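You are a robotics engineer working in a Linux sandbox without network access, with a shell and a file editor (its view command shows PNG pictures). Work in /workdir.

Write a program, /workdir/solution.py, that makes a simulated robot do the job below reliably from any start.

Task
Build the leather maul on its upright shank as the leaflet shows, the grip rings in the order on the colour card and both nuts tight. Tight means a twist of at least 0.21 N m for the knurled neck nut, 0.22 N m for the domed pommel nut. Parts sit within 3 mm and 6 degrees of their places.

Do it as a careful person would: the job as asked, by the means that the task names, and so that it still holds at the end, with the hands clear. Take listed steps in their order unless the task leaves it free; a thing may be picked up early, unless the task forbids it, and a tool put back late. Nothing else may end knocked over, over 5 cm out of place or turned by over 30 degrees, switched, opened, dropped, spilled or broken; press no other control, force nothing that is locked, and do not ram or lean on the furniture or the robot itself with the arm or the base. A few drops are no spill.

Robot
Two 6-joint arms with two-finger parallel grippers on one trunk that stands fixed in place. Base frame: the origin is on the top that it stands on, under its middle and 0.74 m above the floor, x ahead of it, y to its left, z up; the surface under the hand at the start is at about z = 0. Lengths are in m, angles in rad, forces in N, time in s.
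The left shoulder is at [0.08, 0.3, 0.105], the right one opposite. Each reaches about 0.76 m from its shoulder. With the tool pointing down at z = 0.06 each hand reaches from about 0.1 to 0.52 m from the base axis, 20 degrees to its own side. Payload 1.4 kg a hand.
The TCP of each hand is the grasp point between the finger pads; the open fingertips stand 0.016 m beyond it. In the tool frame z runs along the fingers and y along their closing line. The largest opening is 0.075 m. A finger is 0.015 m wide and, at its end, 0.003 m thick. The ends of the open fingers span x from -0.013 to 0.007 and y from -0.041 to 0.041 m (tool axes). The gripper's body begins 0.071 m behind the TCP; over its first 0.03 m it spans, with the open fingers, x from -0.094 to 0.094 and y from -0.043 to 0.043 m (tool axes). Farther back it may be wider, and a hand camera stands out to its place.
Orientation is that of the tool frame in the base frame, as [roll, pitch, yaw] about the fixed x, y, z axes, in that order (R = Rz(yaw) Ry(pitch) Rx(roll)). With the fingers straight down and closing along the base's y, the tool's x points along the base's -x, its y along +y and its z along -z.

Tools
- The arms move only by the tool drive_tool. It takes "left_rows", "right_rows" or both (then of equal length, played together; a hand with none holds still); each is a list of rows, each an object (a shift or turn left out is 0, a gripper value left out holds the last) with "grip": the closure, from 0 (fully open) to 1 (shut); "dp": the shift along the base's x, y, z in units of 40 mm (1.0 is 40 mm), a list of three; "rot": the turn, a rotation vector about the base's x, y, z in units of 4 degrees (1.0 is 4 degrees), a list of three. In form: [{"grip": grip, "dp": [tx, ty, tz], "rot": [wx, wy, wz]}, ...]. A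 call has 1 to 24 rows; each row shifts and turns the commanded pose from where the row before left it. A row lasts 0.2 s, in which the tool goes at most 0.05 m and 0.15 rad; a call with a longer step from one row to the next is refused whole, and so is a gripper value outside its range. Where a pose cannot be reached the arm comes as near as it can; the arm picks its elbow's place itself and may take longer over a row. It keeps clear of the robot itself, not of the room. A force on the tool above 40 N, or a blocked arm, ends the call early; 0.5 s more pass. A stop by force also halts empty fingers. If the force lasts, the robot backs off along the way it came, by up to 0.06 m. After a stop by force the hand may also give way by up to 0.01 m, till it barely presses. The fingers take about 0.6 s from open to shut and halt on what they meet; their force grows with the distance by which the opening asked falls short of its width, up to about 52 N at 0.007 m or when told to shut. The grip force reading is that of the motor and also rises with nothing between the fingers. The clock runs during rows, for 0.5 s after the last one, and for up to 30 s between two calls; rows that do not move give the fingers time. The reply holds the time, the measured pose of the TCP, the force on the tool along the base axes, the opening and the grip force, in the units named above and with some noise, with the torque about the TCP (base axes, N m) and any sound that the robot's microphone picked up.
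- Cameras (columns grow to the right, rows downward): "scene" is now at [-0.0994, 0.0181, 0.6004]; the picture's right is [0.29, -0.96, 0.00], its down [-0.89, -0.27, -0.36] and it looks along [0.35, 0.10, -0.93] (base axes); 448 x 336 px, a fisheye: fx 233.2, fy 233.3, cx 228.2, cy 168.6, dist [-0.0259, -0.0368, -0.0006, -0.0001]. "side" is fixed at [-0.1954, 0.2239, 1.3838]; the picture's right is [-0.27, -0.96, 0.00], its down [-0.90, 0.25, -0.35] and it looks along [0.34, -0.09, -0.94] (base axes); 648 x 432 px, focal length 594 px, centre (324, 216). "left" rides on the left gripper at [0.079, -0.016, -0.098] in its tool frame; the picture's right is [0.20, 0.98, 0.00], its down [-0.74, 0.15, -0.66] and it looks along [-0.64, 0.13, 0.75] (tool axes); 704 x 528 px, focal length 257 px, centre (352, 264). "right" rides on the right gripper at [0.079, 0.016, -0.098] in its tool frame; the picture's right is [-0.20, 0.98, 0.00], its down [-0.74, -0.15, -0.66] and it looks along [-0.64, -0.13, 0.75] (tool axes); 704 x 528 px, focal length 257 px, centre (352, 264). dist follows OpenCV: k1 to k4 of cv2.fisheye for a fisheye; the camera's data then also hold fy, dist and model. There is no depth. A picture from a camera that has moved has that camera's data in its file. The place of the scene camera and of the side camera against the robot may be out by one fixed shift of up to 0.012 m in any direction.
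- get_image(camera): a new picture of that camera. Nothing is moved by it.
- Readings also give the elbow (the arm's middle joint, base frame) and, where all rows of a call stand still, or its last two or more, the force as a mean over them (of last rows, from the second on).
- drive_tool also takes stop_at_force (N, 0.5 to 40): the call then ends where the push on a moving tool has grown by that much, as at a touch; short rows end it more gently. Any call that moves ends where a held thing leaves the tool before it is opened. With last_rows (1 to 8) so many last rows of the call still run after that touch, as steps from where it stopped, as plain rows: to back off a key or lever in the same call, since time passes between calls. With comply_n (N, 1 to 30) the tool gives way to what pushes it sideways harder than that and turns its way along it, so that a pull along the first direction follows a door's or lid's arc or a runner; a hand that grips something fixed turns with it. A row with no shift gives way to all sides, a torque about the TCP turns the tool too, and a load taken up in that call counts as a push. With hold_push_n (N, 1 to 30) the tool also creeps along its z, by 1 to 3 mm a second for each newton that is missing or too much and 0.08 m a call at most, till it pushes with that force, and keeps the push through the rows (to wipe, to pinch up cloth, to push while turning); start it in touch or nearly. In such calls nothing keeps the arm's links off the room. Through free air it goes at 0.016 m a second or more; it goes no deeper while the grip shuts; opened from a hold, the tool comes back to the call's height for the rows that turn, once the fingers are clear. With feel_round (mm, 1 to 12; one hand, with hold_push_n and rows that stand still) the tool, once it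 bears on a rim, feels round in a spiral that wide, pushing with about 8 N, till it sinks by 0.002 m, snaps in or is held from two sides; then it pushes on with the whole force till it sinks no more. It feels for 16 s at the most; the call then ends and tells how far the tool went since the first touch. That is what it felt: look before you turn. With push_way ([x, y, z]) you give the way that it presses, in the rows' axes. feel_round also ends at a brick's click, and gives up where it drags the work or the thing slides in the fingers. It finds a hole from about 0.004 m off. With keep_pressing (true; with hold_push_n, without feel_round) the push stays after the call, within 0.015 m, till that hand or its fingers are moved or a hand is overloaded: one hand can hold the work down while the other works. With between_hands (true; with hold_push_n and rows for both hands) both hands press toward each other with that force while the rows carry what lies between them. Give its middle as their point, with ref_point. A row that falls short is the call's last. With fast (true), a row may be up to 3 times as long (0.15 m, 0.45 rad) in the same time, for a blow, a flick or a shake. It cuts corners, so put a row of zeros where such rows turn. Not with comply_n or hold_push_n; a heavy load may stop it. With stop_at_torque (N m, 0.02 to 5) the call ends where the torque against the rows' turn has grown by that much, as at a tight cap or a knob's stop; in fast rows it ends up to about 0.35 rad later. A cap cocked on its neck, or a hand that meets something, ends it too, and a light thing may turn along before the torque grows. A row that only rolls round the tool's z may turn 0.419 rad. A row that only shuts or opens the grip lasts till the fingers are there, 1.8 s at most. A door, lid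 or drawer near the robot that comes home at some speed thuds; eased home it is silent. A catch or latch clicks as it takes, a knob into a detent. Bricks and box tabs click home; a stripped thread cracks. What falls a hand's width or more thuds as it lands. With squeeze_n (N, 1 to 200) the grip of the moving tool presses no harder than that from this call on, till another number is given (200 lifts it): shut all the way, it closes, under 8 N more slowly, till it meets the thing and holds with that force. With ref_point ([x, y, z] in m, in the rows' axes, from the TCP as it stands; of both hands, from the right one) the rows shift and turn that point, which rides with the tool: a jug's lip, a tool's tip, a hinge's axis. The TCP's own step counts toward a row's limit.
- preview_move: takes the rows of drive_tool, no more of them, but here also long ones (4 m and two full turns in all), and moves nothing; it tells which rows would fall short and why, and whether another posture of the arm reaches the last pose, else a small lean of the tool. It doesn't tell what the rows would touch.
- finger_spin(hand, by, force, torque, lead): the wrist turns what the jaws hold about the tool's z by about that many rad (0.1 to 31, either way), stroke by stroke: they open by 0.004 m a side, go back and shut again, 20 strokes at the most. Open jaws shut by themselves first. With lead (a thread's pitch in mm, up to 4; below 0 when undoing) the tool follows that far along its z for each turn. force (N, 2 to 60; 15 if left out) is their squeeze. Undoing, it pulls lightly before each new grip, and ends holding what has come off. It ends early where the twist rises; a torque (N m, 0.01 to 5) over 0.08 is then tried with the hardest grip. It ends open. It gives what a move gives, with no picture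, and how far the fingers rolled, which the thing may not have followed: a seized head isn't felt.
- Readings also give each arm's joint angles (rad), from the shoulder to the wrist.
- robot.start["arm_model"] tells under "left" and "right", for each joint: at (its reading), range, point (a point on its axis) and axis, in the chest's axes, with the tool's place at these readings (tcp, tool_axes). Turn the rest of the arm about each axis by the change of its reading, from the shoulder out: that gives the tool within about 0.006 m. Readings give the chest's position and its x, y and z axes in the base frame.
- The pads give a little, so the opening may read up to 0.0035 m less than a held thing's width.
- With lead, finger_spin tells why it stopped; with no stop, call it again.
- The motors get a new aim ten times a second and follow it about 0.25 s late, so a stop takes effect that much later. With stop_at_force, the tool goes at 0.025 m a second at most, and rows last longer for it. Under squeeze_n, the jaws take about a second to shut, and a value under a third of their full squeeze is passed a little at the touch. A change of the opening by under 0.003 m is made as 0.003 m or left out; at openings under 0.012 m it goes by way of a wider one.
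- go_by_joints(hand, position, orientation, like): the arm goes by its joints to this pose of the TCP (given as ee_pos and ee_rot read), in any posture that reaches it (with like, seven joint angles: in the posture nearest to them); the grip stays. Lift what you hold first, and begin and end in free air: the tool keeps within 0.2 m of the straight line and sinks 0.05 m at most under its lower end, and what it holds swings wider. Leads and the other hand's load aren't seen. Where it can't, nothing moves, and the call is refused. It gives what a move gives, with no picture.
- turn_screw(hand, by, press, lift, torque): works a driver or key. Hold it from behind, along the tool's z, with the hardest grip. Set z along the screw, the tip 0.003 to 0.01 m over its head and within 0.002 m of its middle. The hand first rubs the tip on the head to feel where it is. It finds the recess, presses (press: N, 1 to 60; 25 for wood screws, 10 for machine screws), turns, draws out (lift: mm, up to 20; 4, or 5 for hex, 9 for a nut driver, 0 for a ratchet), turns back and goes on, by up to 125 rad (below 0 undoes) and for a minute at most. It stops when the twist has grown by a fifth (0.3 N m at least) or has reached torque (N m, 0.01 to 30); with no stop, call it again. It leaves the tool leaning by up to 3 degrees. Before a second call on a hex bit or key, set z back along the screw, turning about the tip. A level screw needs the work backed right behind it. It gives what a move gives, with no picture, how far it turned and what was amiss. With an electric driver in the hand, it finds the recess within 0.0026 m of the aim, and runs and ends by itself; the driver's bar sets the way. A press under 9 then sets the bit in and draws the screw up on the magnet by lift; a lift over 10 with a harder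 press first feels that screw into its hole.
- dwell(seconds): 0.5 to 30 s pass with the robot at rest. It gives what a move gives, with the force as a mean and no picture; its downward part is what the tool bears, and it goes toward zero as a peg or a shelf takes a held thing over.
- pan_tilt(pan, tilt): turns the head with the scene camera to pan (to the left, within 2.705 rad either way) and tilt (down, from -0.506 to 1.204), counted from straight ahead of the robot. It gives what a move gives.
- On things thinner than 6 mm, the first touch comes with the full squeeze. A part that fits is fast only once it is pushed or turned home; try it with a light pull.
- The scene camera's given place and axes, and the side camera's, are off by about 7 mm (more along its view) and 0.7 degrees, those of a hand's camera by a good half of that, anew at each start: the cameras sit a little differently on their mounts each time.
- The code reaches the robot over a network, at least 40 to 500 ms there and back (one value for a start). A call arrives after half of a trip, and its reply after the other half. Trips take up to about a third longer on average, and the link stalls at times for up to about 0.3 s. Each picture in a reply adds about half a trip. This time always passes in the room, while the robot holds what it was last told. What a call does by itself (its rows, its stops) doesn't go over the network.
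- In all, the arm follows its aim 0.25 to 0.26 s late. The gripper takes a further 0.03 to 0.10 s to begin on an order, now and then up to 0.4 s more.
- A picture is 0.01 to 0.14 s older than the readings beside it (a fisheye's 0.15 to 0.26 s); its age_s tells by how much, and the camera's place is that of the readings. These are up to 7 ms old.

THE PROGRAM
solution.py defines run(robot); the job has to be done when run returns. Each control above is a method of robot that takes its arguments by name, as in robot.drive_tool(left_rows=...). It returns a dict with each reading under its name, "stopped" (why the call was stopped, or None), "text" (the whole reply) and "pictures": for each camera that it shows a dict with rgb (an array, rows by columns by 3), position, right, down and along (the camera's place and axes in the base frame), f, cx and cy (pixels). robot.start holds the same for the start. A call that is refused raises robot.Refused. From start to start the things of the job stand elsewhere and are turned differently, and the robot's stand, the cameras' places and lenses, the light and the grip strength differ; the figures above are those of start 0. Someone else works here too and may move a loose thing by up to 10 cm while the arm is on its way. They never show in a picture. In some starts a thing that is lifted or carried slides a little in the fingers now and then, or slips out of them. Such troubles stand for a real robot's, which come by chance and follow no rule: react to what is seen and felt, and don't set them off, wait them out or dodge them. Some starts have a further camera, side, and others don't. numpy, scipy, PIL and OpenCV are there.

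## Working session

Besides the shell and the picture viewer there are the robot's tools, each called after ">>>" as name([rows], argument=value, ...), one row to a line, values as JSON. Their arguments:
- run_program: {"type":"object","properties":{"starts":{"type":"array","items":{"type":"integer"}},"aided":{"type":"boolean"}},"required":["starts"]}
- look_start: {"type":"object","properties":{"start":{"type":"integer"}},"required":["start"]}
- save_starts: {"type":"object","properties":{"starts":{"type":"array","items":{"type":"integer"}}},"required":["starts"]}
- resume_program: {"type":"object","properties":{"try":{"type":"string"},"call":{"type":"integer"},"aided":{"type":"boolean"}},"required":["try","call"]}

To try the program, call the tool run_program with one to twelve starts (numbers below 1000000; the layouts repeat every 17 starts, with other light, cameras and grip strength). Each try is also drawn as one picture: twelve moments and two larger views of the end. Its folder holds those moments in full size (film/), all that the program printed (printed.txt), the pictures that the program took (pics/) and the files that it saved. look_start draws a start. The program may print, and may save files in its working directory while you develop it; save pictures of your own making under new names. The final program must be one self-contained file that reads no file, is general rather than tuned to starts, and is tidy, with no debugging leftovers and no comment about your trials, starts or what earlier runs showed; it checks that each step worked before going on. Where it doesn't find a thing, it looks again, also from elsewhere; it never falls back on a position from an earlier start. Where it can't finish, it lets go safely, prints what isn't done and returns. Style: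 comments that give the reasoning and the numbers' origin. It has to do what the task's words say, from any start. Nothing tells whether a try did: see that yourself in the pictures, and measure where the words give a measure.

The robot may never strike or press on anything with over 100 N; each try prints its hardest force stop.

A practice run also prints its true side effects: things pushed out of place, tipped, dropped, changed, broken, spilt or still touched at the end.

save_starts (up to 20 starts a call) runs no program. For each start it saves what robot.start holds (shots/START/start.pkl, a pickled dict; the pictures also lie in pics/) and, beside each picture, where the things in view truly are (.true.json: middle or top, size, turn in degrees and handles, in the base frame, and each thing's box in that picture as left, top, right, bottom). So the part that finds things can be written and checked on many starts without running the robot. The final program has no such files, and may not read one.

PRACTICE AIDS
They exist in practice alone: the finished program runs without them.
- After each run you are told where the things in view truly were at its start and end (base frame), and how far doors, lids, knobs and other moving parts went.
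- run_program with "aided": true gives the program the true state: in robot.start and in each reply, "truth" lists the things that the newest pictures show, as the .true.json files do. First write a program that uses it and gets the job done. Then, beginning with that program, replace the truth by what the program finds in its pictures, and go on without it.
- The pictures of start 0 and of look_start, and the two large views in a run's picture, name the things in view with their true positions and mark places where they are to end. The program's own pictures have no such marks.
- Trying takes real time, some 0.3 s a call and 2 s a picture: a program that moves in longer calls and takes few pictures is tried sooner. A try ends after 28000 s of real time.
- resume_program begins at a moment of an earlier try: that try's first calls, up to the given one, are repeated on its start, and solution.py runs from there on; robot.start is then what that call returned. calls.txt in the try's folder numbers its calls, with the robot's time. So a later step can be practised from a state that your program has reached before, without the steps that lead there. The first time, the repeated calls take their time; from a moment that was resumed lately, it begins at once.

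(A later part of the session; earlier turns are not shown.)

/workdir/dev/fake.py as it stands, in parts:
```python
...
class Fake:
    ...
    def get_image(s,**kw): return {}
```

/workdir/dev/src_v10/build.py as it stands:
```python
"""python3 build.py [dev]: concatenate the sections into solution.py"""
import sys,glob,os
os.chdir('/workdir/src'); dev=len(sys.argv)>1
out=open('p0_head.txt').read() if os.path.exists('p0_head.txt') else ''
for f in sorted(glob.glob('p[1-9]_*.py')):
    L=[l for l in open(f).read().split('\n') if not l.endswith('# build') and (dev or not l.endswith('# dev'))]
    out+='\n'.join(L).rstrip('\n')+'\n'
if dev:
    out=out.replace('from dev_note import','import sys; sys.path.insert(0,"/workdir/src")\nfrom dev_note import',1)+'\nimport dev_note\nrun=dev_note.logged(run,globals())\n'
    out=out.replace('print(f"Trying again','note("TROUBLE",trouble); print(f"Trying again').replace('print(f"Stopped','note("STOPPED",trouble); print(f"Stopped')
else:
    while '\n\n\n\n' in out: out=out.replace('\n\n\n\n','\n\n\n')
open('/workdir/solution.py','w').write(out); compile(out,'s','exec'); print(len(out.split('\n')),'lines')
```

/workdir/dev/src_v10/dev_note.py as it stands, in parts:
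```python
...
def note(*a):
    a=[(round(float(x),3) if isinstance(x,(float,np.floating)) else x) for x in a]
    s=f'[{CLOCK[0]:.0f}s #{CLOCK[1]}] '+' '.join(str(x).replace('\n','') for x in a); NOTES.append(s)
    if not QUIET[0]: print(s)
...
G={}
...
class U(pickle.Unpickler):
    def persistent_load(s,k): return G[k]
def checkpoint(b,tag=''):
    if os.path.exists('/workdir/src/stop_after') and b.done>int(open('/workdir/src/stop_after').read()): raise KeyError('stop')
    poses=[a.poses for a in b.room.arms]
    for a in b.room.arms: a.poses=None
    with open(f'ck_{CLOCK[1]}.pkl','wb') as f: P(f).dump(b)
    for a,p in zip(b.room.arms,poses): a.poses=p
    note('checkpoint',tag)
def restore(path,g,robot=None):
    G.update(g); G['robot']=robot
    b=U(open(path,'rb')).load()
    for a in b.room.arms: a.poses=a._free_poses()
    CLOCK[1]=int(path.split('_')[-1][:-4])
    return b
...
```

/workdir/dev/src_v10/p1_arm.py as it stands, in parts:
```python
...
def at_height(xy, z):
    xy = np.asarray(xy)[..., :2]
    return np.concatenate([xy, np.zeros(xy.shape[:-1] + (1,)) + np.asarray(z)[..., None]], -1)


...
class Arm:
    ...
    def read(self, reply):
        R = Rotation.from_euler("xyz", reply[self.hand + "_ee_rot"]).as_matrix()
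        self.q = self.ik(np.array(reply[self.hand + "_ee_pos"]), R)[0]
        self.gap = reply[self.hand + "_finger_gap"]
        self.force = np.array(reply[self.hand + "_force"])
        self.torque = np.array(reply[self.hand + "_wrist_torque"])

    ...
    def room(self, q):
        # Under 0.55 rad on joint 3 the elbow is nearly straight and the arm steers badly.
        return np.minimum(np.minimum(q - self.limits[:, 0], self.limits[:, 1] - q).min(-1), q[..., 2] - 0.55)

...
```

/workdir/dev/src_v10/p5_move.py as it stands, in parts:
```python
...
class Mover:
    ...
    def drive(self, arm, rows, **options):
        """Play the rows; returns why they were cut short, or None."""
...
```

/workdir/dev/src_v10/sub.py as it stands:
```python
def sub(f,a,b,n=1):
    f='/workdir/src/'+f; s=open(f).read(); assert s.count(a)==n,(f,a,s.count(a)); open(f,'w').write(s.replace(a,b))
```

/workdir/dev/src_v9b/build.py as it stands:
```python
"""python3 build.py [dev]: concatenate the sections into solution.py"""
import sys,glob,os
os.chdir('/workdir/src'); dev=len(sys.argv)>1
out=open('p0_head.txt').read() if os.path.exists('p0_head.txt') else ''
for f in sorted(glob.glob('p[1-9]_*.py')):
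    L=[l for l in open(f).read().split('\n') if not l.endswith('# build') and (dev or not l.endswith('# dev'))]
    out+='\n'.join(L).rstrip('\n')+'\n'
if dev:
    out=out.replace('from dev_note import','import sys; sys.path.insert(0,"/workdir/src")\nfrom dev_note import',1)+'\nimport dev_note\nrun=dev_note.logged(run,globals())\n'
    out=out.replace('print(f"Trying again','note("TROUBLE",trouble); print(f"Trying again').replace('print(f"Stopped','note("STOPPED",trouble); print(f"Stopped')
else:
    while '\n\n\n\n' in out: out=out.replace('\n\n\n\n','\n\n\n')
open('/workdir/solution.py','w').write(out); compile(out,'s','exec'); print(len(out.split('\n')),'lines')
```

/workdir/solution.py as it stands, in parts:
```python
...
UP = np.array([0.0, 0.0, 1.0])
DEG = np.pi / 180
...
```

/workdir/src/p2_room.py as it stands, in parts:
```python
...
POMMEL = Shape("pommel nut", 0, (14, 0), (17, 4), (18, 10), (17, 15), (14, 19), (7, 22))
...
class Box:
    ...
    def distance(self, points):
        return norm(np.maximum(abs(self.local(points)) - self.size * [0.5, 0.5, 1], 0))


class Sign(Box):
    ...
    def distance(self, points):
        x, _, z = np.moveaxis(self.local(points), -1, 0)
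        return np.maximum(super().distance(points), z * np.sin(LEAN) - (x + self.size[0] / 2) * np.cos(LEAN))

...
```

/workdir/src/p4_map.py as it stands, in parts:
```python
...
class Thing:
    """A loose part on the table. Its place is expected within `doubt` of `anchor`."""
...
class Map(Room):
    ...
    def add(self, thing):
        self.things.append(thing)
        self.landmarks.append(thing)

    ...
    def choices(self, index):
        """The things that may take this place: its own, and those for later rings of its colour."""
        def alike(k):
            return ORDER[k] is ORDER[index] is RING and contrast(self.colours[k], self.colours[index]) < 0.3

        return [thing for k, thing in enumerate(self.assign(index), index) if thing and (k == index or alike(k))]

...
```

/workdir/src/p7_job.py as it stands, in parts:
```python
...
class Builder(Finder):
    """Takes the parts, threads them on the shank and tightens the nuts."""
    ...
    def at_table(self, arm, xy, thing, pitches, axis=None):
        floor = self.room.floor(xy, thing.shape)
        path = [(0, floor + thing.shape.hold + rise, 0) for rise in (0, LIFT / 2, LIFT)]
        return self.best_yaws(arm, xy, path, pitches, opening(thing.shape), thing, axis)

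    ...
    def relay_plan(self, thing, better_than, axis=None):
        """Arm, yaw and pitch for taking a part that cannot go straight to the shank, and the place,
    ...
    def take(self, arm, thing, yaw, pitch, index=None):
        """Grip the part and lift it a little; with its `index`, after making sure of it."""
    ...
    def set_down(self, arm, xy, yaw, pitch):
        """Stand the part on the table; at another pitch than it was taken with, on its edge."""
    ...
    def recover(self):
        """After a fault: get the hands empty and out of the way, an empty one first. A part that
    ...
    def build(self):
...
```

```bash
cd /workdir/src; cat dev_note.py; sed -n 120,350p p7_job.py
```

```text
import numpy as np
np.set_printoptions(precision=2,suppress=True,linewidth=190)
CLOCK=[0,0]; NOTES=[]; QUIET=[False]
def note(*a):
    a=[(round(float(x),3) if isinstance(x,(float,np.floating)) else x) for x in a]
    s=f'[{CLOCK[0]:.0f}s #{CLOCK[1]}] '+' '.join(str(x).replace('\n','') for x in a); NOTES.append(s)
    if not QUIET[0]: print(s)
import pickle,cv2
TRUTH=[None]; DUMPS=[]; LAST={}
def _pack(view):
    return dict(p=view.p,R=view.R,f=view.f,centre=view.centre,hand=view.arm.hand,q=view.q,pic=LAST.get('n'),truth=TRUTH[0],clock=tuple(CLOCK))
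def dump(view,arm,room,rod,part,rise):
    p,R=arm.tool(view.q if view.arm is arm else None)
    DUMPS.append(dict(_pack(view),kind='align',worker=arm.hand,tool=(p,R),gap=arm.gap,shape=arm.load.shape.name,load=(arm.load.centre.copy(),arm.load.axes.copy()),xy=room.plate.xy.copy(),built=room.built,rod=rod,part=part,rise=rise))
def dump_seat(view,room,index,shift):
    DUMPS.append(dict(_pack(view),kind='seat',xy=room.plate.xy.copy(),index=index,shift=shift))
def true_state(b,arm):
    if not LAST.get('aided'): return
    T=b.robot.get_image(camera=arm.hand).get('truth') or []
    sh=[t for t in T if 'shank' in t['name']]; hi=[t for t in T if t['centre'][2]>.21]
    if sh and hi:
        p,R=arm.tool(); h=np.cross(R[:,1],[0,0,1]); d=np.array(hi[0]['centre'])-[*sh[0]['centre'][:2],.211+arm.load.shape.middle]
        note('   TRUE along,side,up',np.array([d@h,d@R[:,1],d[2]])*1e3,'tilt',hi[0]['tilt'],'model up',((p+R@arm.load.centre)[2]-.211-arm.load.shape.middle)*1e3)
def true_nut(b,arm,shape):
    T=[t for t in b.robot.log[-1][2].get('truth') or [] if shape.name.split()[0] in t['name'] or 'shank' in t['name']]
    if T: note('   TRUE nut',[(t['centre'][2],t['yaw'],t['tilt']) for t in T])
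DROP=[]
class Log:
    def __init__(s,robot):
        s.r=robot; s.start=robot.start; s.Refused=robot.Refused; s.log=[('start',{},s.strip(robot.start))]; LAST['aided']='truth' in robot.start; LAST['n']=0
    def strip(s,r):
        r=dict(r); r['pictures']={c:{k:v for k,v in p.items() if k!='rgb'} for c,p in r.get('pictures',{}).items()}; return r
    def __getattr__(s,n):
        f=getattr(s.r,n)
        def g(**kw):
            if n=='drive_tool' and DROP and DROP[0] is not None:
                key=DROP[1]+'_rows'; rows=kw.get(key) or []; moving=[x for x in rows if 'dp' in x]
                if moving and DROP[0]<len(moving):
                    k=DROP[0]; DROP[0]=None
                    note('INJECT row',k,'of',len(moving))
                    g(**{key:(moving[:k]+[dict(x,grip=DROP[2]) for x in moving[k:k+3]])[-24:]}); r=g(**{key:[{'grip':1}]})
                    note('INJECTED at',np.array(r[DROP[1]+'_ee_pos']))
                    return dict(r,stopped='injected: the held thing left the tool')
                DROP[0]-=len(moving)
            r=f(**kw); s.log.append((n,kw,s.strip(r))); CLOCK[0]=r.get('clock',CLOCK[0]); CLOCK[1]+=1
            if r.get('pictures'): LAST['n']+=1; TRUTH[0]=r.get('truth')
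            ex=[l for l in r.get('text','').split('\n') if l and not l.startswith(('stops so far','clock','left_','right_','chest','head pan')) and 'joints allow' not in l]
            if ex and n!='get_image': note('   !',n,' '.join(ex)[:300])
            return r
        return g
import copyreg,os
G={}
class P(pickle.Pickler):
    def persistent_id(s,o):
        if isinstance(o,Log): return 'robot'
        if type(o).__name__=='Shape':
            return [k for k,v in G.items() if v is o][0]
        if isinstance(o,type) and G.get(o.__name__) is o and o.__name__!='Rotation': return o.__name__
    def reducer_override(s,o):
        if not isinstance(o,type) and G.get(type(o).__name__) is type(o): return (blank,(type(o),),o.__dict__)
        return NotImplemented
def blank(c): return object.__new__(c)
class U(pickle.Unpickler):
    def persistent_load(s,k): return G[k]
def checkpoint(b,tag=''):
    if os.path.exists('/workdir/src/stop_after') and b.done>int(open('/workdir/src/stop_after').read()): raise KeyError('stop')
    poses=[a.poses for a in b.room.arms]
    for a in b.room.arms: a.poses=None
    with open(f'ck_{CLOCK[1]}.pkl','wb') as f: P(f).dump(b)
    for a,p in zip(b.room.arms,poses): a.poses=p
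    note('checkpoint',tag)
def restore(path,g,robot=None):
    G.update(g); G['robot']=robot
    b=U(open(path,'rb')).load()
    for a in b.room.arms: a.poses=a._free_poses()
    CLOCK[1]=int(path.split('_')[-1][:-4])
    return b
def logged(fn,g):
    def run(robot):
        import traceback,time
        L=Log(robot); QUIET[0]=True; G.update(g); t0=time.time()
        if os.path.exists('/workdir/src/inject'):
            chance=float(open('/workdir/src/inject').read()); rng=np.random.default_rng(); carry=g['Builder'].carry
            def patched(self,arm,*a,**k):
                if rng.random()<chance*(.4 if self.faults>2 else 1): DROP[:]=[int(rng.integers(1,22)),arm.hand,max(1-(arm.gap+.008)/.075,0)]
                try: return carry(self,arm,*a,**k)
                finally: DROP[:]=[]
            g['Builder'].carry=patched
        try:
            if 'arm_model' in robot.start and not robot.start.get('clock') and not os.path.exists('/workdir/src/force_resume'): fn(L)
            else:
                g['note']=note; exec(open('/workdir/src/resume.py').read(),dict(g,robot=L,restore=lambda p:restore('/workdir/runs/'+p,g,L),LAST=LAST))
        except Exception: note(traceback.format_exc().replace('\n',' | ')); print(traceback.format_exc()[-900:])
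        finally:
            pickle.dump(L.log,open('log.pkl','wb')); pickle.dump(DUMPS,open('dumps.pkl','wb')); open('notes.txt','w').write('\n'.join(NOTES)+'\n'); print('end',CLOCK,LAST['n'],round(time.time()-t0))
    return run

FLIPPED=[]
def flip_test():
    if os.path.exists('/workdir/src/flip') and not FLIPPED:
        FLIPPED.append(1); note('FLIP TEST'); return True
            there, take = self.at_table(arm, xy, thing, pitches)
            here, thread = self.at_shank(arm, thing.shape, pitches)
            merit = np.minimum(take, thread) * (1 - 0.08 * np.arange(len(pitches)))
            k = merit.argmax()
            plans.append((merit[k], arm, pitches[k], there[k], here[k]))
        return max(plans, key=lambda plan: plan[0])

    def free_spot(self, arm, thing, pitch, better_than):
        """Where this arm can set the part down so that it can then be taken to the shank, and the yaw."""
        # Between the arms' feet and the shank there is sure to be table.
        spots = grid(np.arange(0.14, 0.43, 0.02), np.arange(-0.34, 0.35, 0.02))
        # The hand is 0.11 long from its middle to its camera, and should be free to turn.
        spots = spots[norm(spots - self.room.plate.xy) > 0.125]
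        space = self.room.distance(at_height(spots, 0), thing) - thing.shape.radius
        order = np.argsort(norm(spots - thing.xy) - 2 * space.clip(0, 0.05))
        best = better_than, None
        for xy in spots[order][space[order] > 0.025][:150:2]:
            yaw, merit = self.at_table(arm, xy, thing, [pitch])
            if merit[0] > 0.2:
                best = max(best, (self.direct_plan(thing, xy)[0], (xy, yaw[0])), key=lambda item: item[0])
            if best[0] > 0.5:
                break
        return best[1]

    def relay_plan(self, thing, better_than, axis=None):
        """Arm, yaw and pitch for taking a part that cannot go straight to the shank, and the place,
        yaw and pitch for setting it down where it can; or None. Given the `axis` of a fallen part, the
        hand tips it by 65 to 85 degrees: leaning by under 40, it then falls on its base."""
        pitches, plans = ANY_SLANTS if axis is None else TIPPING_SLANTS, []
        for arm in self.room.arms:
            yaws, merits = self.at_table(arm, thing.xy, thing, pitches, axis)
            merits *= 1 if axis is None else abs(pitches - pitches.mean())
            if thing.shape is FALLEN[POMMEL]:
                # The dome comes up if it points against the fingers' lean.
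                merits *= (turn(2, yaws)[..., 0] @ axis) * pitches <= 0
            plans += [(merit, arm, yaw, pitch) for merit, yaw, pitch in zip(merits, yaws, pitches) if merit > 0]
        for _, arm, yaw, pitch in sorted(plans, key=lambda plan: -plan[0])[:6]:
            later = pitch if axis is None else pitches[-1 if pitch < 0 else 0]
            spot = self.free_spot(arm, thing, later, better_than)
            if spot:
                return arm, (yaw, pitch), (*spot, later)
        return None

    def swing_plan(self, shape, height):
        """Arm, pitch and the first and last yaw of the longest free clockwise swing round the
        shank, 110 degrees at most. The flatter the hand, the better its wrist lies for the twist."""
        xy, plans = self.room.plate.xy, []
        path = [(0, height - 0.005, 0), (0, height + 0.005, 0), (0.02, height - 0.005, 0)]
        for pitch in np.array([55, 50, 45, 40]) * DEG:
            for arm in self.room.arms:
                yaws = np.arctan2(*(xy - arm.foot[:2])[::-1]) + np.arange(90, -91, -5) * DEG
                merit = self.rate(arm, xy, path, yaws, np.full(len(yaws), pitch), opening(shape), self.room.plate)
                spans = [(k, k + steps) for steps in range(6, 23) for k in range(len(yaws) - steps)]
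                spans = [(a, b) for a, b in spans if merit[a:b + 1].min() > 0.3]
                if spans:
                    a, b = max(spans, key=lambda span: span[1] - span[0] - 0.01 * abs(sum(span) + 1 - len(yaws)))
                    # Stretched far out, an arm strays from its path and drags the shank along.
                    worth = (b - a) * 0.6 ** self.swung.count((arm, pitch)) - 40 * norm(xy - arm.foot[:2])
                    plans.append((worth, arm, pitch, yaws[[a, b]]))
        if not plans:
            raise Trouble(f"no hand can swing round the {shape.name}")
        return max(plans, key=lambda plan: plan[0])[1:]

    # ---- taking and setting down

    def holds(self, arm):
        """The pads give up to 3.5 mm; a part taken off its middle leaves a narrower gap."""
        return bool(arm.load) and -0.004 < arm.gap - 2 * arm.load.shape.radius < 0.002

    def forget(self, thing):
        self.room.things, self.lost_at = [t for t in self.room.things if t is not thing], thing.xy

    def reach_over(self, arm, thing, xy, R):
        """Bring the open hand 0.06 over the part, or in a tight spot just over it."""
        heights = self.room.floor(xy, thing.shape) + thing.shape.hold + np.array([0.06, LIFT, 0])
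        q, room = arm.solve(at_height([xy] * 3, heights) - R @ FINGERTIPS, np.array([R] * 3))
        self.make_way(self.room.other(arm), q)
        tight = room[0] < 0.05 or self.room.clearance(arm, q[0]) < 0.004
        self.go(arm, q[int(tight)], within=0.1)

    def look_again(self, arm, index, thing, yaw, pitch):
        """Where a last look from above shows the part. That sighting shares most of its errors
        with the posture in which the part is then taken."""
        room, shape = self.room, thing.shape
        # The tall head fits into the picture only from farther off.
        if shape is not HEAD:
            self.reach_over(arm, thing, thing.xy, aim(yaw, pitch))
        if not (shape is not HEAD and thing in room.add_look(self.view(arm)) or self.inspect(arm, thing)):
            self.forget(thing)
            raise Trouble(f"the {shape.name} is no longer where it was")
        if thing not in room.choices(index):
            raise Trouble(f"from close by that is not the {shape.name} wanted")
        if self.rate(arm, thing.xy, [(0, shape.hold, 0)], yaw, pitch, opening(shape), thing) < -0.2:
            raise Trouble(f"something has come in the way beside the {shape.name}")
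        return thing.sightings[-1].xy

    def take(self, arm, thing, yaw, pitch, index=None):
        """Grip the part and lift it a little; with its `index`, after making sure of it."""
        shape, R = thing.shape, aim(yaw, pitch)
        self.tried.append((arm, thing.xy, R))
        self.make_way(self.room.other(arm), arm.solve(at_height(thing.xy, shape.hold + LIFT), R)[0][None])
        self.grip(arm, opening(shape))
        xy = thing.xy if index is None else self.look_again(arm, index, thing, yaw, pitch)
        floor = self.room.floor(xy, shape)
        centre, down = at_height(xy, floor + shape.middle), at_height(xy, floor + shape.hold) - R @ FINGERTIPS
        self.reach_over(arm, thing, xy, R)
        self.slide(arm, down + 0.025 * UP, R)
        self.settle(arm, down + 0.025 * UP, R, 0.002, 2)
        self.slide(arm, down, R, step=0.006)
        # The fingertips are to touch the table; pressed on harder, they would jam as they shut.
        for _ in range(3):
            if arm.force[2] < 4:
                self.settle(arm, down, R, 0.001, 1)
        note('take', shape.name, arm.hand, round(yaw / DEG), round(pitch / DEG), 'off', (arm.tool()[0] - down) * 1e3, 'map', (thing.xy - centre[:2]) * 1e3)  # dev
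        # On the table they can read 5 mm high; on top of a part they stay 8 mm higher or more.
        if arm.tool()[0][2] > down[2] + 0.0065:
            raise Trouble(f"the fingers do not get down beside the {shape.name}")
        self.forget(thing)
        self.grip(arm, 0, squeeze=45 if shape in (HEAD, FALLEN[HEAD]) else 30)
        p, R = arm.tool()
        arm.load = Load(shape, (centre - p) @ R * [1, 0, 1], R.T, (thing, yaw, pitch))
        if not self.holds(arm):
            arm.load = None
            raise Trouble(f"the fingers did not close on the {shape.name}")
        self.slide(arm, p + (LIFT + 0.005) * UP, R)
        note('gap', arm.gap * 1e3)  # dev
        if not self.holds(arm):
            raise Trouble(f"the {shape.name} did not stay in the fingers")

    def set_down(self, arm, xy, yaw, pitch):
        """Stand the part on the table; at another pitch than it was taken with, on its edge."""
        shape, R = arm.load.shape, aim(yaw, pitch)
        down = at_height(xy, -(shape.points @ (R @ arm.load.axes)[2]).min()) - R @ arm.load.centre
        self.tried.append((arm, xy, R))
        self.make_way(self.room.other(arm), arm.solve(down, R)[0][None])
        self.carry(arm, down + LIFT * UP, yaw, pitch)
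        self.slide(arm, down + 0.012 * UP, R)
        self.settle(arm, down + 0.012 * UP, R, 0.002, 2)
        self.slide(arm, down - 0.002 * UP, R, step=0.004)
        self.grip(arm, opening(shape))
        arm.load, self.lost_at = None, xy
        self.room.add(Thing(xy, shape, 0.04))
        self.slide(arm, down + LIFT * UP, R)

    def relay(self, thing, better_than, index=None, axis=None):
        """Move a part to where it can be taken to the shank from; False if there is no way."""
        plan = self.relay_plan(thing, better_than, axis)
        if plan:
            arm, here, there = plan
            note('relay', thing.xy, there[0], np.array([*here, *there[1:]]) / DEG)  # dev
            self.take(arm, thing, *here, index)
            self.set_down(arm, *there)
        return bool(plan)

    def push_plans(self, thing, centre, ways):
        """Merit, arm, tool axes, the fingertips' first and last place and the part's goal for each way of
        pushing it: a flat part to any side, one on edge along its axis and three quarters of the way up."""
        room, shape, flat = self.room, thing.shape, ways is COMPASS
        behind, travel = (shape.radius + 0.014, 2 * shape.radius) if flat else (shape.middle + 0.02, shape.radius + 0.005)
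        for way in ways:
            start, end, goal = centre + np.outer([-behind, shape.radius, travel], way)
            for p in start, end:
                bottom = max(room.floor(p, RING), centre[2] - shape.middle)
                p[2] = bottom + RING.hold if flat else centre[2] + shape.radius / 2
            # Rated 6 mm higher, the fingers do not count as touching what they slide on.
            first, last = ([(0, p[2] + rise, 0) for rise in (0.006, LIFT)] for p in (start, end))
            # It should end with space round it, and not stray toward the table's edge.
            cramped = np.clip(1 - (room.distance(at_height(goal, 0), thing) - shape.radius) / 0.025, 0, 2)
            astray = max(norm(goal[:2] - room.plate.xy) - 0.15, 0)
            for arm in room.arms:
                yaws, merits = self.best_yaws(arm, start[:2], first, ANY_SLANTS, 0, None if flat else thing)
                merits = np.minimum(merits, self.rate(arm, end, last, yaws, ANY_SLANTS, 0, thing))
                k = merits.argmax()
                if merits[k] > -0.2:
                    merit = min(merits[k], 0.5) + self.novelty(arm, start[:2], yaws[k], ANY_SLANTS[k])
                    yield merit - cramped / 2 - 3 * astray, arm, aim(yaws[k], ANY_SLANTS[k]), start, end, goal[:2]

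    def push(self, thing, centre, ways=COMPASS):
        """With shut fingers, push a flat part out of a tight spot, or one on edge over."""
        plans = list(self.push_plans(thing, centre, ways))
        if not plans:
            self.dare()
            raise Trouble(f"the {thing.shape.name} is out of reach")
        _, arm, R, start, end, goal = max(plans, key=lambda plan: plan[0])
        note('topple', arm.hand, centre, len(ways), start, end)  # dev
        self.tried.append((arm, start[:2], R))
        path = np.array([start + LIFT * UP, start, end, end + LIFT * UP]) - R @ FINGERTIPS
        self.grip(arm, 0)
        self.go(arm, arm.solve(path[0], R)[0])
        self.settle(arm, path[0], R, 0.003, 2)
        self.settle(arm, path[1], R, 0.002, 2)
        self.forget(thing)
        self.slide(arm, path[2], R, step=0.006)
        self.slide(arm, path[3], R)
        self.lost_at = goal
        self.room.add(Thing(goal, thing.shape, 0.04))
        self.grip(arm, FULL_GAP)

    def put_right(self, index, near, reach):
        """See whether a part has fallen on edge or onto the plate within `reach` of a place, and if so
        get it flat onto free table."""
        room = self.room
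        views, shape = self.surround(near), (room.missing(index) or [ORDER[index]])[0]
        score, centre, axis = room.fallen(views, shape, near, reach) if views else (0, UP, UP)
        note('fallen', len(views), score, centre, axis)  # dev
        flat, thing = axis[2] > 0.5, Thing(centre[:2], shape, 0.04)
        in_order = centre[2] < shape.middle + 0.002 and any(t and norm(t.xy - thing.xy) < 0.012 for t in room.assign(index))
        if score < 0.22 or in_order:
            return False
        room.things = [t for t in room.things if norm(t.xy - thing.xy) > 0.012]
        room.add(thing)
        # Head and pommel tend to slide when pushed, so they are tipped in the hand where it can reach.
        if shape in FALLEN and not flat:
            thing.shape = FALLEN[shape]
        if not (self.relay(thing, 0.1) if flat else shape in FALLEN and self.relay(thing, 0, axis=axis)):
            self.push(thing, centre, COMPASS if flat else [-axis, axis])
        return True

    def turn_up(self, index, thing):
        """A pommel that shows its bore has fallen on its dome. It is tipped twice, by way of its edge."""
        thing.shape = FALLEN[POMMEL]
        # Its place was reckoned from the bore, which lies higher than a ring's.
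        self.room.adjust()
        if self.relay(thing, 0, index, UP):
            self.put_right(index, self.lost_at, 0.05)
        else:
            self.push(thing, at_height(thing.xy, POMMEL.middle))

    # ---- threading

    def low_way(self, arm, goal, yaw, pitch, touching):
```

```bash
cd /workdir/src; python3 - <<'E'
from sub import sub
sub('dev_note.py',"""            return [k for k,v in G.items() if v is o][0]""","""            for k,v in G['FALLEN'].items():
                if v is o: return ('FALLEN',[n for n,w in G.items() if w is k][0])
            return [k for k,v in G.items() if v is o][0]""")
sub('dev_note.py',"""    def persistent_load(s,k): return G[k]""","""    def persistent_load(s,k):
        if k=='LYING_HEAD': k=('FALLEN','HEAD')
        return G['FALLEN'][G[k[1]]] if isinstance(k,tuple) else G[k]""")
E
python3 build.py dev; sed -n 500,860p p7_job.py
```

```text
2407 lines

    def catches(self, arm, yaw, pitch):
        """The pommel's blind hole takes only 4 mm of the rod, too little to tell from a miss. So
        it gets a first turn while it is pressed on, and then has to withstand a light pull."""
        self.park(self.room.other(arm))
        p, R = arm.tool()
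        checkpoint(self, 'catch')  # dev
        self.orbit(arm, p + R @ arm.load.centre, arm.load.centre, (yaw, yaw - FIRST_TURN), pitch)
        p, R = arm.tool()
        self.slide(arm, p + 0.016 * UP, R, step=0.004)
        lifted = arm.tool()[0][2] - p[2]
        note('pulled', lifted * 1e3, arm.force)  # dev
        if lifted < 0.004:
            self.slide(arm, arm.tool()[0] - 0.012 * UP, R)
        return lifted < 0.004

    def let_down(self, arm, touch, yaw, pitch):
        """Take the part as far down as the gripper's body allows; it slides the rest by itself."""
        # The body begins 0.086 behind the fingertips; from 53 degrees on it passes behind the rod.
        depth = TIP - self.room.built - 0.002
        if pitch < 53 * DEG:
            depth = min(depth, 0.07 / np.cos(pitch) - 0.005 + arm.load.shape.hold)
        self.lower(arm, touch - depth * UP, aim(yaw, pitch))
        note('let down', (touch[2] - arm.tool()[0][2]) * 1e3, depth * 1e3, arm.force)  # dev

    def lower(self, arm, goal, R):
        """Take a part down the rod until the TCP is at `goal`. It can catch on the rod's steps, and
        pressing on would tip the shank. So the hand eases off and tries a little to one side: first
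        backward, since a pressed hand gives way forward."""
        for along, across in np.array([(0, 0), (-2, 0), (-4, 0), (-2, 3), (-2, -3), (2, 0)]) / 1000:
            short = 0
            # Friction alone leaves the hand up to 6.5 mm short.
            while short < 0.007:
                if arm.tool()[0][2] < goal[2] + 0.004:
                    return
                z = max(arm.tool()[0][2] - 0.012, goal[2])
                self.slide(arm, at_height(goal + along * heading(R) + across * R[:, 1], z), R, step=0.006)
                p, axes = arm.tool()
                short = p[2] - z
            note('caught', (p - goal) * 1e3, short * 1e3, arm.force)  # dev
            self.room.jostled = True
            self.slide(arm, p + (short + 0.002) * UP, axes)
            if z == goal[2]:
                return

    def orbit(self, arm, centre, point, yaws, pitch):
        """Swing the hand round the upright through `centre`, where it keeps its own `point`.
        Returns why it was cut short, or None."""
        yaws = np.linspace(*yaws, int(abs(yaws[1] - yaws[0]) / 0.13) + 2)[1:]
        R = aim(yaws, np.full(len(yaws), pitch))
        return self.follow(arm, arm.solve(centre - R @ point, R)[0])

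    def let_go(self, arm):
        """Open and draw back off the rod, as far, level and straight as the arm has room for."""
        self.grip(arm, FULL_GAP)
        arm.load = None
        p, R = arm.tool()
        back, up, turned = grid([0.07, 0.05], [0.005, 0.03, -0.02, 0.06], [0, 0.4, -0.4]).T
        ends, axes = p - back[:, None] * heading(R) + up[:, None] * UP, turn(2, turned) @ R
        q, room = arm.solve(ends, axes)
        k = np.minimum(room / 10, self.room.clearance(arm, q)).clip(None, 0.005).argmax()
        note('let go', k)  # dev
        self.slide(arm, ends[k], axes[k])

    def mount(self, index):
        """Get one part from the table onto the shank. Returns the arm that did it, or None if the
        part has only been brought within reach."""
        shape = ORDER[index]
        stray = self.find(index, self.lost_at)
        # On edge a part can pass for a flat one from one side, and then fails from another.
        if self.faults > 1 or self.room.missing(index):
            self.faults = 0
            for near, reach in (stray, 0.04), (self.lost_at, 0.12), (self.room.plate.xy, 0.09):
                wanted = near is self.lost_at or self.room.missing(index)
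                if wanted and near is not None and self.put_right(index, near, reach):
                    return None
        things = self.room.choices(index)
        if not things:
            # What shows but fits no pose may be this part under another. Or else it is on the shank already.
            if stray is not None:
                self.push(Thing(stray, shape, 0.04), at_height(stray, shape.middle))
            self.maybe_on = True
            raise Trouble(f"the {shape.name} is nowhere to be seen")
        thing = max(things, key=lambda thing: self.direct_plan(thing, thing.xy)[0])
        # Deep shade can hide the table's last 0.1 from the head's camera, but the part lies on it.
        self.room.edges = np.maximum(self.room.edges, OUTWARD[:, :2] @ thing.xy + 0.12)
        if shape is POMMEL and thing.holed() > 0.5:
            self.turn_up(index, thing)
            return None
        merit, arm, pitch, there, here = self.direct_plan(thing, thing.xy)
        note('plan', index, shape.name, thing.xy, merit, arm.hand)  # dev
        if merit < 0.15 and self.relay(thing, max(2 * merit, 0.1), index):
            return None
        if merit <= 0:
            self.push(thing, at_height(thing.xy, shape.middle))
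            self.dare()
            return None
        self.take(arm, thing, there, pitch, index)
        touch = self.thread(arm, here, pitch)
        self.maybe_on = True
        if shape is not POMMEL:
            self.let_down(arm, touch, here, pitch)
        self.let_go(arm)
        return arm

    # ---- at the shank

    def close_in(self, shape, centre):
        """Bring open fingers round a part on the shank. Returns arm, pitch and swing."""
        arm, pitch, yaws = self.swing_plan(shape, centre[2])
        note('close in', arm.hand, pitch / DEG, yaws / DEG)  # dev
        R = aim(np.linspace(*yaws, 7), np.full(7, pitch))
        self.swung.append((arm, pitch))
        self.make_way(self.room.other(arm), arm.solve(centre - R @ PADS, R)[0])
        entries, room = arm.solve(centre - R @ PADS - 0.06 * heading(R) + 0.01 * UP, R)
        k = np.minimum(room / 10, self.room.clearance(arm, entries, opening(shape))).argmax()
        self.grip(arm, opening(shape))
        self.go(arm, entries[k])
        self.slide(arm, centre - R[k] @ PADS, R[k])
        return arm, pitch, yaws

    def swing_to(self, arm, centre, point, yaw, pitch):
        """Swing the open hand round the shank to this yaw."""
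        R = aim(yaw, pitch)
        stopped = self.orbit(arm, centre, point, (yaw + yaw_from(arm.tool()[1], yaw), yaw), pitch)
        if stopped:
            raise Trouble(f"the {arm.hand} hand cannot swing round the shank ({stopped})")
        self.settle(arm, centre - R @ point, R, 0.0015, 3)

    def straighten(self):
        """The shank stands loosely in its socket, and a side push of a few newtons can leave it
        leaning by 6 degrees. Fingers that shut round its proper place, from two sides, stand it up."""
        self.room.jostled = False
        centre = at_height(self.room.plate.xy, TIP - 0.03)
        arm, pitch, swing = self.close_in(HEAD, centre)
        for yaw in swing[[0, 1, 0]]:
            self.swing_to(arm, centre, np.zeros(3), yaw, pitch)
            self.grip(arm, 0, squeeze=20)
            note('straighten', arm.gap * 1e3)  # dev
            self.grip(arm, opening(HEAD))
        self.let_go(arm)

    def press_home(self, index, rise):
        """Carry a part that sticks on the rod down to its seat; False if the fingers find only the rod."""
        shape = ORDER[index]
        arm = self.close_in(shape, at_height(self.room.plate.xy, SEATS[index] + min(shape.height, HEAD.hold) + rise))[0]
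        self.grip(arm, 0, squeeze=20)
        p, R = arm.tool()
        found = arm.gap > shape.radius
        note('press home', rise * 1e3, arm.gap * 1e3)  # dev
        if found:
            self.lower(arm, p - (rise + 0.003) * UP, R)
        self.let_go(arm)
        return found

    def stroke(self, arm, shape, centre, yaws, pitch):
        """Swing back with open fingers, shut them, and swing forward through the yaws until the
        twist rises. Returns how far it got and the twist there, or None and the way in which the
        next grip should move: 1 is up, -1 down."""
        self.swing_to(arm, centre, PADS, yaws[0], pitch)
        self.grip(arm, 0, squeeze=200)
        # Too wide a gap is that of the washer under the nut, too narrow a one that of its upper rim or the rod.
        excess = arm.gap - 2 * shape.radius
        result = None, np.sign(excess)
        twists = []  # dev
        for piece in zip(yaws, yaws[1:]) if -0.0022 < excess < 0.006 else []:
            slipped = self.orbit(arm, centre, PADS, piece, pitch)
            result = (None, -1) if slipped else (yaws[0] - piece[1], arm.torque[2])
            twists.append(round(float(arm.torque[2]), 2))  # dev
            if slipped or arm.torque[2] > RISEN:
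                break
        note('stroke', len(yaws) - 1 if len(yaws) > 2 else round((yaws[0] - yaws[1]) / DEG), excess * 1e3, arm.gap * 1e3, twists, arm.force, (arm.tool()[0] + arm.tool()[1] @ PADS - centre) * 1e3, self.robot.log[-1][2].get(arm.hand + '_gripper_force'))  # dev
        true_nut(self, arm, shape)  # dev
        self.grip(arm, opening(shape))
        return result

    def tighten(self, index):
        """Run a nut down in long strokes and tighten it in short ones, with the hardest grip.
        On a tight nut the fingers slip round at 0.35 to 0.6 N m, which the thread bears; wound up
        much further they ride off it, so the twist is read every 50 degrees or less. No stroke is
        stopped by torque, since the wound-up arm would then spring back and loosen the nut.
        Returns the arm used, the twist if the nut is tight, and whether it turned without end."""
        shape = ORDER[index]
        wanted, lead, first, last = NUTS[shape]
        seat = at_height(self.room.plate.xy, SEATS[index] + shape.middle)
        arm, pitch, swing = self.close_in(shape, seat + first * UP)
        # Strokes on the loose nut show the joints' friction, 0.06 N m or so, which is taken off.
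        # The readings scatter by 0.04, so twice that is added to what is aimed for.
        loose, tight, turns, lifts, firm, half = [0.06], [], 0, [], wanted + 0.08, 13 * DEG
        # Either nut is down after six turns.
        while turns < 9 and len(lifts) < 6 and len(tight) < 9 and sum(twist > firm for twist in tight[1:]) < 2:
            height = max(first - lead * turns, last) + np.clip(sum(lifts), -0.005, 0.01)
            yaws = (swing.mean() + np.array([half, -half])).clip(*swing[::-1]) if tight else np.linspace(*swing, 4)
            angle, found = self.stroke(arm, shape, seat + height * UP, yaws, pitch)
            if angle is None:
                lifts.append(0.0025 * found)
                continue
            # A softer arm has to be wound up further for the same twist.
            if tight and found - np.median(loose) < firm:
                half = min(half + 4 * DEG, 25 * DEG)
            if found < RISEN:
                loose, tight, turns = loose + [found], [], turns + angle / (2 * np.pi)
            else:
                tight.append(found - np.median(loose))
        self.let_go(arm)
        # A twist counts once two of the short strokes have reached it.
        twist = sorted([0, 0] + tight[1:])[-2]
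        return arm, twist if twist > wanted else None, turns >= 9

    def turn_over(self, index, rise):
        """The neck nut's faces look alike, but upside down, as a fall can leave it, it slides over its
        thread. So it is drawn off the rod, stood on edge and pushed over onto its other face."""
        room, shape = self.room, ORDER[index]
        # It is gripped 4 mm over its middle, clear of the washer.
        low, high = at_height([room.plate.xy] * 2, np.array([SEATS[index] + rise, TIP + HOVER]) + shape.middle + 0.004)
        arm, pitch, swing = self.close_in(shape, low)
        yaws, path = np.linspace(*swing, 7), [(0, high[2], 0), (0.07, high[2], 0)]
        yaw = yaws[self.rate(arm, high, path, yaws, np.full(7, pitch), opening(shape), room.plate).argmax()]
        R, thing, tipped = aim(yaw, pitch), Thing(room.plate.xy, shape, 0.04), max(pitch - 90 * DEG, ANY_SLANTS.min())
        spot = self.free_spot(arm, thing, tipped, 0)
        if not spot:
            raise Trouble(f"there is no room to turn the {shape.name} over")
        self.swing_to(arm, low, PADS, yaw, pitch)
        self.grip(arm, 0, squeeze=30)
        arm.load = Load(shape, PADS - 0.004 * R[2], R.T, (thing, yaw, pitch))
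        self.slide(arm, high - R @ PADS, R, step=0.006)
        self.settle(arm, high - R @ PADS, R, 0.003)
        room.built, room.jostled, self.maybe_on = SEATS[index], True, False
        self.slide(arm, high - R @ PADS - 0.07 * heading(R), R)
        self.set_down(arm, *spot, tipped)
        self.push(room.things[-1], at_height(spot[0], shape.radius), [heading(aim(spot[1], tipped))])

    # ---- the whole

    def put_on(self, index):
        """One attempt at a place in the order; whether the part is then there for good."""
        room, shape = self.room, ORDER[index]
        if room.jostled:
            self.straighten()
        arm = None if self.maybe_on else self.mount(index)
        if not self.maybe_on:
            return False
        room.built = SEATS[index + 1]
        checkpoint(self, 'on')  # dev
        if shape is NECK_NUT and flip_test(): self.turn_over(index, 0.009); return False  # dev
        arm, twist, endless = self.tighten(index) if shape in NUTS else (arm, None, False)
        rise = self.rise(index, arm)
        # On a leaning shank a part may stick, and is looked for in the wrong place.
        if room.jostled or rise is None or rise > SEATED:
            self.straighten()
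            rise = self.rise(index, None)
        if twist:
            # Gap and twist tell that a nut is on and tight; the picture adds whether it is down.
            print(f"The {shape.name} is tight at {twist:.2f} N m.")
            if rise is not None and rise > SEATED:
                print(f"But it seems to stand {1000 * rise:.0f} mm over its seat.")
            return True
        # A loose nut rests on the start of its thread, up to 0.01 over its seat.
        if rise is not None and rise > SEATED + 0.01 * (shape in NUTS) and self.press_home(index, rise):
            raise Trouble(f"the {shape.name} stuck {1000 * rise:.0f} mm over its seat")
        # The plain head is hard to see, but easy to feel.
        if shape is HEAD and (rise is None or rise > SEATED):
            rise = 0 if self.press_home(index, 0) else None
        if rise is None:
            room.built, self.maybe_on, self.lost_at = SEATS[index], False, room.plate.xy
            raise Trouble(f"the {shape.name} is not on the shank")
        if endless and shape is NECK_NUT:
            self.turn_over(index, max(rise, 0))
        if shape in NUTS:
            raise Trouble(f"the {shape.name} does not get tight")
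        return True

    def recover(self):
        """After a fault: get the hands empty and out of the way, an empty one first. A part that
        is not yet on the rod goes back on the table; if that fails three times, it is let go."""
        for arm in sorted(self.room.arms, key=lambda arm: bool(arm.load)):
            p, R = arm.tool()
            at_shank = bool(self.room.plate) and norm(p[:2] - self.room.plate.xy) < 0.04
            self.room.jostled |= bool(at_shank)
            held = arm.load and not self.maybe_on and (self.holds(arm) if at_shank else arm.gap > 0.005)
            if held and arm.load.tries < 3:
                arm.load.tries += 1
                if at_shank:
                    over = at_height(p, max(p[2], TIP + HOVER + arm.load.shape.middle - (R @ arm.load.centre)[2]))
                    self.settle(arm, over, R, 0.003)
                    self.slide(arm, over - 0.07 * heading(R), R)
                thing, yaw, pitch = arm.load.home
                self.set_down(arm, *self.free_spot(arm, thing, pitch, 0) or (thing.xy, yaw), pitch)
            else:
                if arm.load:
                    arm.load, self.lost_at, self.maybe_on = None, p[:2], at_shank
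                if at_shank:
                    self.let_go(arm)
                # Opened no wider than on its way down, the hand has room to rise again.
                self.grip(arm, arm.opened)
                if p[2] < 0.09:
                    q, room = arm.solve(np.linspace(p, p + 0.06 * UP, 6), R)
                    self.follow(arm, q[:1 + np.cumprod(room[1:] > 0).sum()])
            if not self.park(arm) and self.sidestep(arm):
                self.park(arm)

    def prepare(self):
        self.raise_hands()
        self.find_fixtures()
        self.survey()
        self.read_card()
        if not self.room.missing(0):
            self.room.things = [thing for thing in self.room.things if thing.sightings]
        self.room.adjust()

    def build(self):
        while self.done < len(ORDER):
            for attempt in range(18):
                checkpoint(self, self.done)  # dev
                try:
                    if attempt:
                        self.recover()
                    if self.put_on(self.done):
                        break
                except Trouble as trouble:
                    self.faults += 1
                    print(f"Trying again: {trouble}.")
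            else:
                raise Trouble(f"the {ORDER[self.done].name} could not be put on")
            self.done += 1
            self.begin_part()


def run(robot):
    builder = Builder(robot)
    try:
        builder.prepare()
        builder.build()
    except Trouble as trouble:
        print(f"Stopped: {trouble}. Not done: {', '.join(shape.name for shape in ORDER[builder.done:])}.")
    for _ in range(5):
        try:
            return builder.recover()
        except Trouble as trouble:
            print(f"While clearing the hands: {trouble}.")
```

```bash
cd /workdir/src; echo "067_start310 674 3" > case
```

```text
(no output)
```

>>> resume_program(try="067_start310", call=674, aided=true)

```text
start 310: the program ran to its end; ended at 1341 s after 11 calls; force stops 0; side effects: none; picture: runs/073_start310/film.png
truly, at the start (base frame, m): maul head middle [0.201, 0.102, 0.03], turned -121.0 degrees; wide brass washer middle [0.267, 0.332, 0.004], turned -169.0 degrees; leather grip ring middle [0.37, 0.066, 0.005], turned 16.0 degrees; leather grip ring middle [0.266, 0.397, 0.005], turned -3.0 degrees; leather grip ring middle [0.443, -0.019, 0.005], turned -35.0 degrees; leather grip ring middle [0.381, 0.327, 0.005], turned 155.0 degrees; leather grip ring middle [0.421, 0.477, 0.005], turned 155.0 degrees; leather grip ring middle [0.216, -0.026, 0.005], turned -69.0 degrees; leather grip ring middle [0.452, 0.143, 0.005], turned -148.0 degrees; leather grip ring middle [0.313, -0.002, 0.005], turned 76.0 degrees; leather grip ring middle [0.255, 0.475, 0.005], turned -47.0 degrees; small brass washer middle [0.438, -0.076, 0.004], turned -174.0 degrees; knurled neck nut middle [0.285, 0.088, 0.007], turned 94.0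 degrees; domed pommel nut middle [0.144, -0.049, 0.011], turned -96.0 degrees; maul shank middle [0.33, 0.21, 0.11], turned -90.0 degrees; colour card middle [0.606, 0.422, 0.068], turned -92.0 degrees
truly, at the end (base frame, m): maul head middle [0.329, 0.21, 0.05], turned -45.0 degrees; wide brass washer middle [0.33, 0.211, 0.084], turned -113.0 degrees; leather grip ring middle [0.33, 0.209, 0.107], turned 43.0 degrees; leather grip ring middle [0.329, 0.21, 0.177], turned -75.0 degrees; leather grip ring middle [0.33, 0.21, 0.127], turned 0.0 degrees; leather grip ring middle [0.329, 0.21, 0.157], turned 132.0 degrees; leather grip ring middle [0.329, 0.21, 0.147], turned 104.0 degrees; leather grip ring middle [0.329, 0.21, 0.137], turned -25.0 degrees; leather grip ring middle [0.33, 0.21, 0.167], turned -172.0 degrees; leather grip ring middle [0.329, 0.21, 0.117], turned 114.0 degrees; leather grip ring middle [0.33, 0.21, 0.187], turned -106.0 degrees; small brass washer middle [0.33, 0.21, 0.196], turned -149.0 degrees; knurled neck nut middle [0.33, 0.21, 0.095], turned 105.0 degrees; domed pommel nut middle [0.16, -0.027, 0.011], turned -33.0 degrees; maul shank middle [0.33, 0.21, 0.11], turned -91.0 degrees; colour card middle [0.606, 0.422, 0.068], turned -92.0 degrees
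 call last):
  File "/workdir/src/dev_note.py", line 96, in run
    g['note']=note; exec(open('/workdir/src/resume.py').read(),dict(g,robot=L,restore=lambda p:restore('/workdir/runs/'+p,g,L),LAST=LAST))
                    ~~~~^^^^^^^^^^^^^^^^^^^^^^^^^^^^^^^^^^^^^^^^^^^^^^^^^^^^^^^^^^^^^^^^^^^^^^^^^^^^^^^^^^^^^^^^^^^^^^^^^^^^^^^^^^^^^^^^^^
  File "<string>", line 13, in <module>
  File "solution.py", line 1819, in set_down
    self.carry(arm, down + LIFT * UP, yaw, pitch)
    ~~~~~~~~~~^^^^^^^^^^^^^^^^^^^^^^^^^^^^^^^^^^^
  File "solution.py", line 1952, in carry
    self.pass_through(arm, leg)
    ~~~~~~~~~~~~~~~~~^^^^^^^^^^
  File "solution.py", line 1199, in pass_through
    raise Trouble(f"the {arm.hand} arm was stopped ({stopped})")
<run_path>.Trouble: the right arm was stopped (stopped in row 16 (right hand): the held thing left the tool; the commanded pose is now the measured one)

end [1341.3, 685] 0 11
```

```bash
cd /workdir/src; cat > resume.py <<'E'
import os,glob
run,call,pre=open('/workdir/src/case').read().split()
b=dev_note.restore(f'/workdir/runs/{run}/ck_{call}.pkl',globals(),robot); room=b.room
for a in room.arms: b.drive(a,[{}])
def truth(tag):
    T=robot.get_image(camera='scene').get('truth') or []
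    r=[(t['centre'],t['tilt']) for t in T if 'pommel' in t['name']]
    note(tag,r); print(dev_note.CLOCK[1],tag,r); return r[0] if r else None
if pre!='0':
    thing=room.choices(13)[0]; GG=Builder.relay_plan.__globals__; keep=GG['TIPPING_SLANTS']
    for _ in range(3):
        GG['TIPPING_SLANTS']=np.array([-35,30,35,40])*DEG
        arm,here,there=b.relay_plan(thing,0,UP); GG['TIPPING_SLANTS']=keep
        try: b.take(arm,thing,*here); b.set_down(arm,*there)
        except Trouble as t: print('staging',t)
        b.recover(); r=truth('flipped')
        if not r or r[1]>45: break
        room.things=[]; thing=Thing(np.array(r[0][:2]),POMMEL,.04); room.add(thing)
    if pre in '24' and r and r[1]>135:
        rng=np.random.default_rng(); room.things=[]; thing=Thing(np.array(r[0][:2]),POMMEL,.04); room.add(thing)
        for _ in range(200):
            arm=room.arms[rng.integers(2)]; xy=rng.uniform([.12,-.4],[.5,.4]); p=np.array([20*DEG])
            (y,m),(y2,m2)=b.at_table(arm,thing.xy,thing,p),b.at_table(arm,xy,thing,p)
            if min(m[0],m2[0])>.2 and room.plate.distance(at_height(xy,0))>.03: break
        try: b.take(arm,thing,y[0],p[0]); b.set_down(arm,xy,y2[0],p[0])
        except Trouble as t: print('staging',t)
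        b.recover(); r=truth('moved')
room.things=[]; b.tried=[]; b.faults=1
checkpoint(b,'upturned')
for name in ('set_down','push','take'):
    def wrap(f,name):
        def h(self,*a,**k):
            r=f(self,*a,**k); truth('after '+name+(' %.0f'%(a[3]/DEG) if name!='push' else '')); return r
        return h
    setattr(Builder,name,wrap(getattr(Builder,name),name))
if pre not in '34':
    def stop(self,arm,*a): raise KeyError('threading')
    Builder.thread=stop
try: b.build(); b.recover()
except KeyError: pass
E
echo "067_start310 674 3" > case
```

```text
(no output)
```

>>> resume_program(try="067_start310", call=674, aided=true)

```text
start 310: the program ran to its end; ended at 2019 s after 329 calls; force stops 0; side effects: none; picture: runs/074_start310/film.png
truly, at the start (base frame, m): maul head middle [0.201, 0.102, 0.03], turned -121.0 degrees; wide brass washer middle [0.267, 0.332, 0.004], turned -169.0 degrees; leather grip ring middle [0.37, 0.066, 0.005], turned 16.0 degrees; leather grip ring middle [0.266, 0.397, 0.005], turned -3.0 degrees; leather grip ring middle [0.443, -0.019, 0.005], turned -35.0 degrees; leather grip ring middle [0.381, 0.327, 0.005], turned 155.0 degrees; leather grip ring middle [0.421, 0.477, 0.005], turned 155.0 degrees; leather grip ring middle [0.216, -0.026, 0.005], turned -69.0 degrees; leather grip ring middle [0.452, 0.143, 0.005], turned -148.0 degrees; leather grip ring middle [0.313, -0.002, 0.005], turned 76.0 degrees; leather grip ring middle [0.255, 0.475, 0.005], turned -47.0 degrees; small brass washer middle [0.438, -0.076, 0.004], turned -174.0 degrees; knurled neck nut middle [0.285, 0.088, 0.007], turned 94.0 degrees; domed pommel nut middle [0.144, -0.049, 0.011], turned -96.0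 degrees; maul shank middle [0.33, 0.21, 0.11], turned -90.0 degrees; colour card middle [0.606, 0.422, 0.068], turned -92.0 degrees
truly, at the end (base frame, m): maul head middle [0.329, 0.21, 0.05], turned -46.0 degrees; wide brass washer middle [0.33, 0.211, 0.084], turned -113.0 degrees; leather grip ring middle [0.33, 0.21, 0.107], turned 42.0 degrees; leather grip ring middle [0.33, 0.21, 0.177], turned -78.0 degrees; leather grip ring middle [0.33, 0.211, 0.127], turned -1.0 degrees; leather grip ring middle [0.33, 0.21, 0.157], turned 130.0 degrees; leather grip ring middle [0.33, 0.21, 0.147], turned 102.0 degrees; leather grip ring middle [0.329, 0.21, 0.137], turned -27.0 degrees; leather grip ring middle [0.33, 0.21, 0.167], turned -175.0 degrees; leather grip ring middle [0.33, 0.21, 0.117], turned 112.0 degrees; leather grip ring middle [0.33, 0.21, 0.187], turned -109.0 degrees; small brass washer middle [0.33, 0.21, 0.195], turned -152.0 degrees; knurled neck nut middle [0.33, 0.21, 0.095], turned 105.0 degrees; domed pommel nut middle [0.33, 0.21, 0.21], turned 1.0 degrees
702 flipped [([0.162, -0.083, 0.011], 180)]
719 after take -35 [([0.163, -0.082, 0.045], 180)]
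729 after set_down 50 [([0.164, -0.076, 0.018], 90)]
756 after take 50 [([0.163, -0.07, 0.046], 88)]
768 after set_down -35 [([0.224, 0.007, 0.011], 0)]
Trying again: the pommel nut is no longer where it was.
816 after take 40 [([0.218, 0.016, 0.037], 3)]
The pommel nut is tight at 0.31 N m.
end [2019.3, 1003] 27 446
```

```bash
cd /workdir/src; echo "067_start311 636 2" > case
```

```text
(no output)
```

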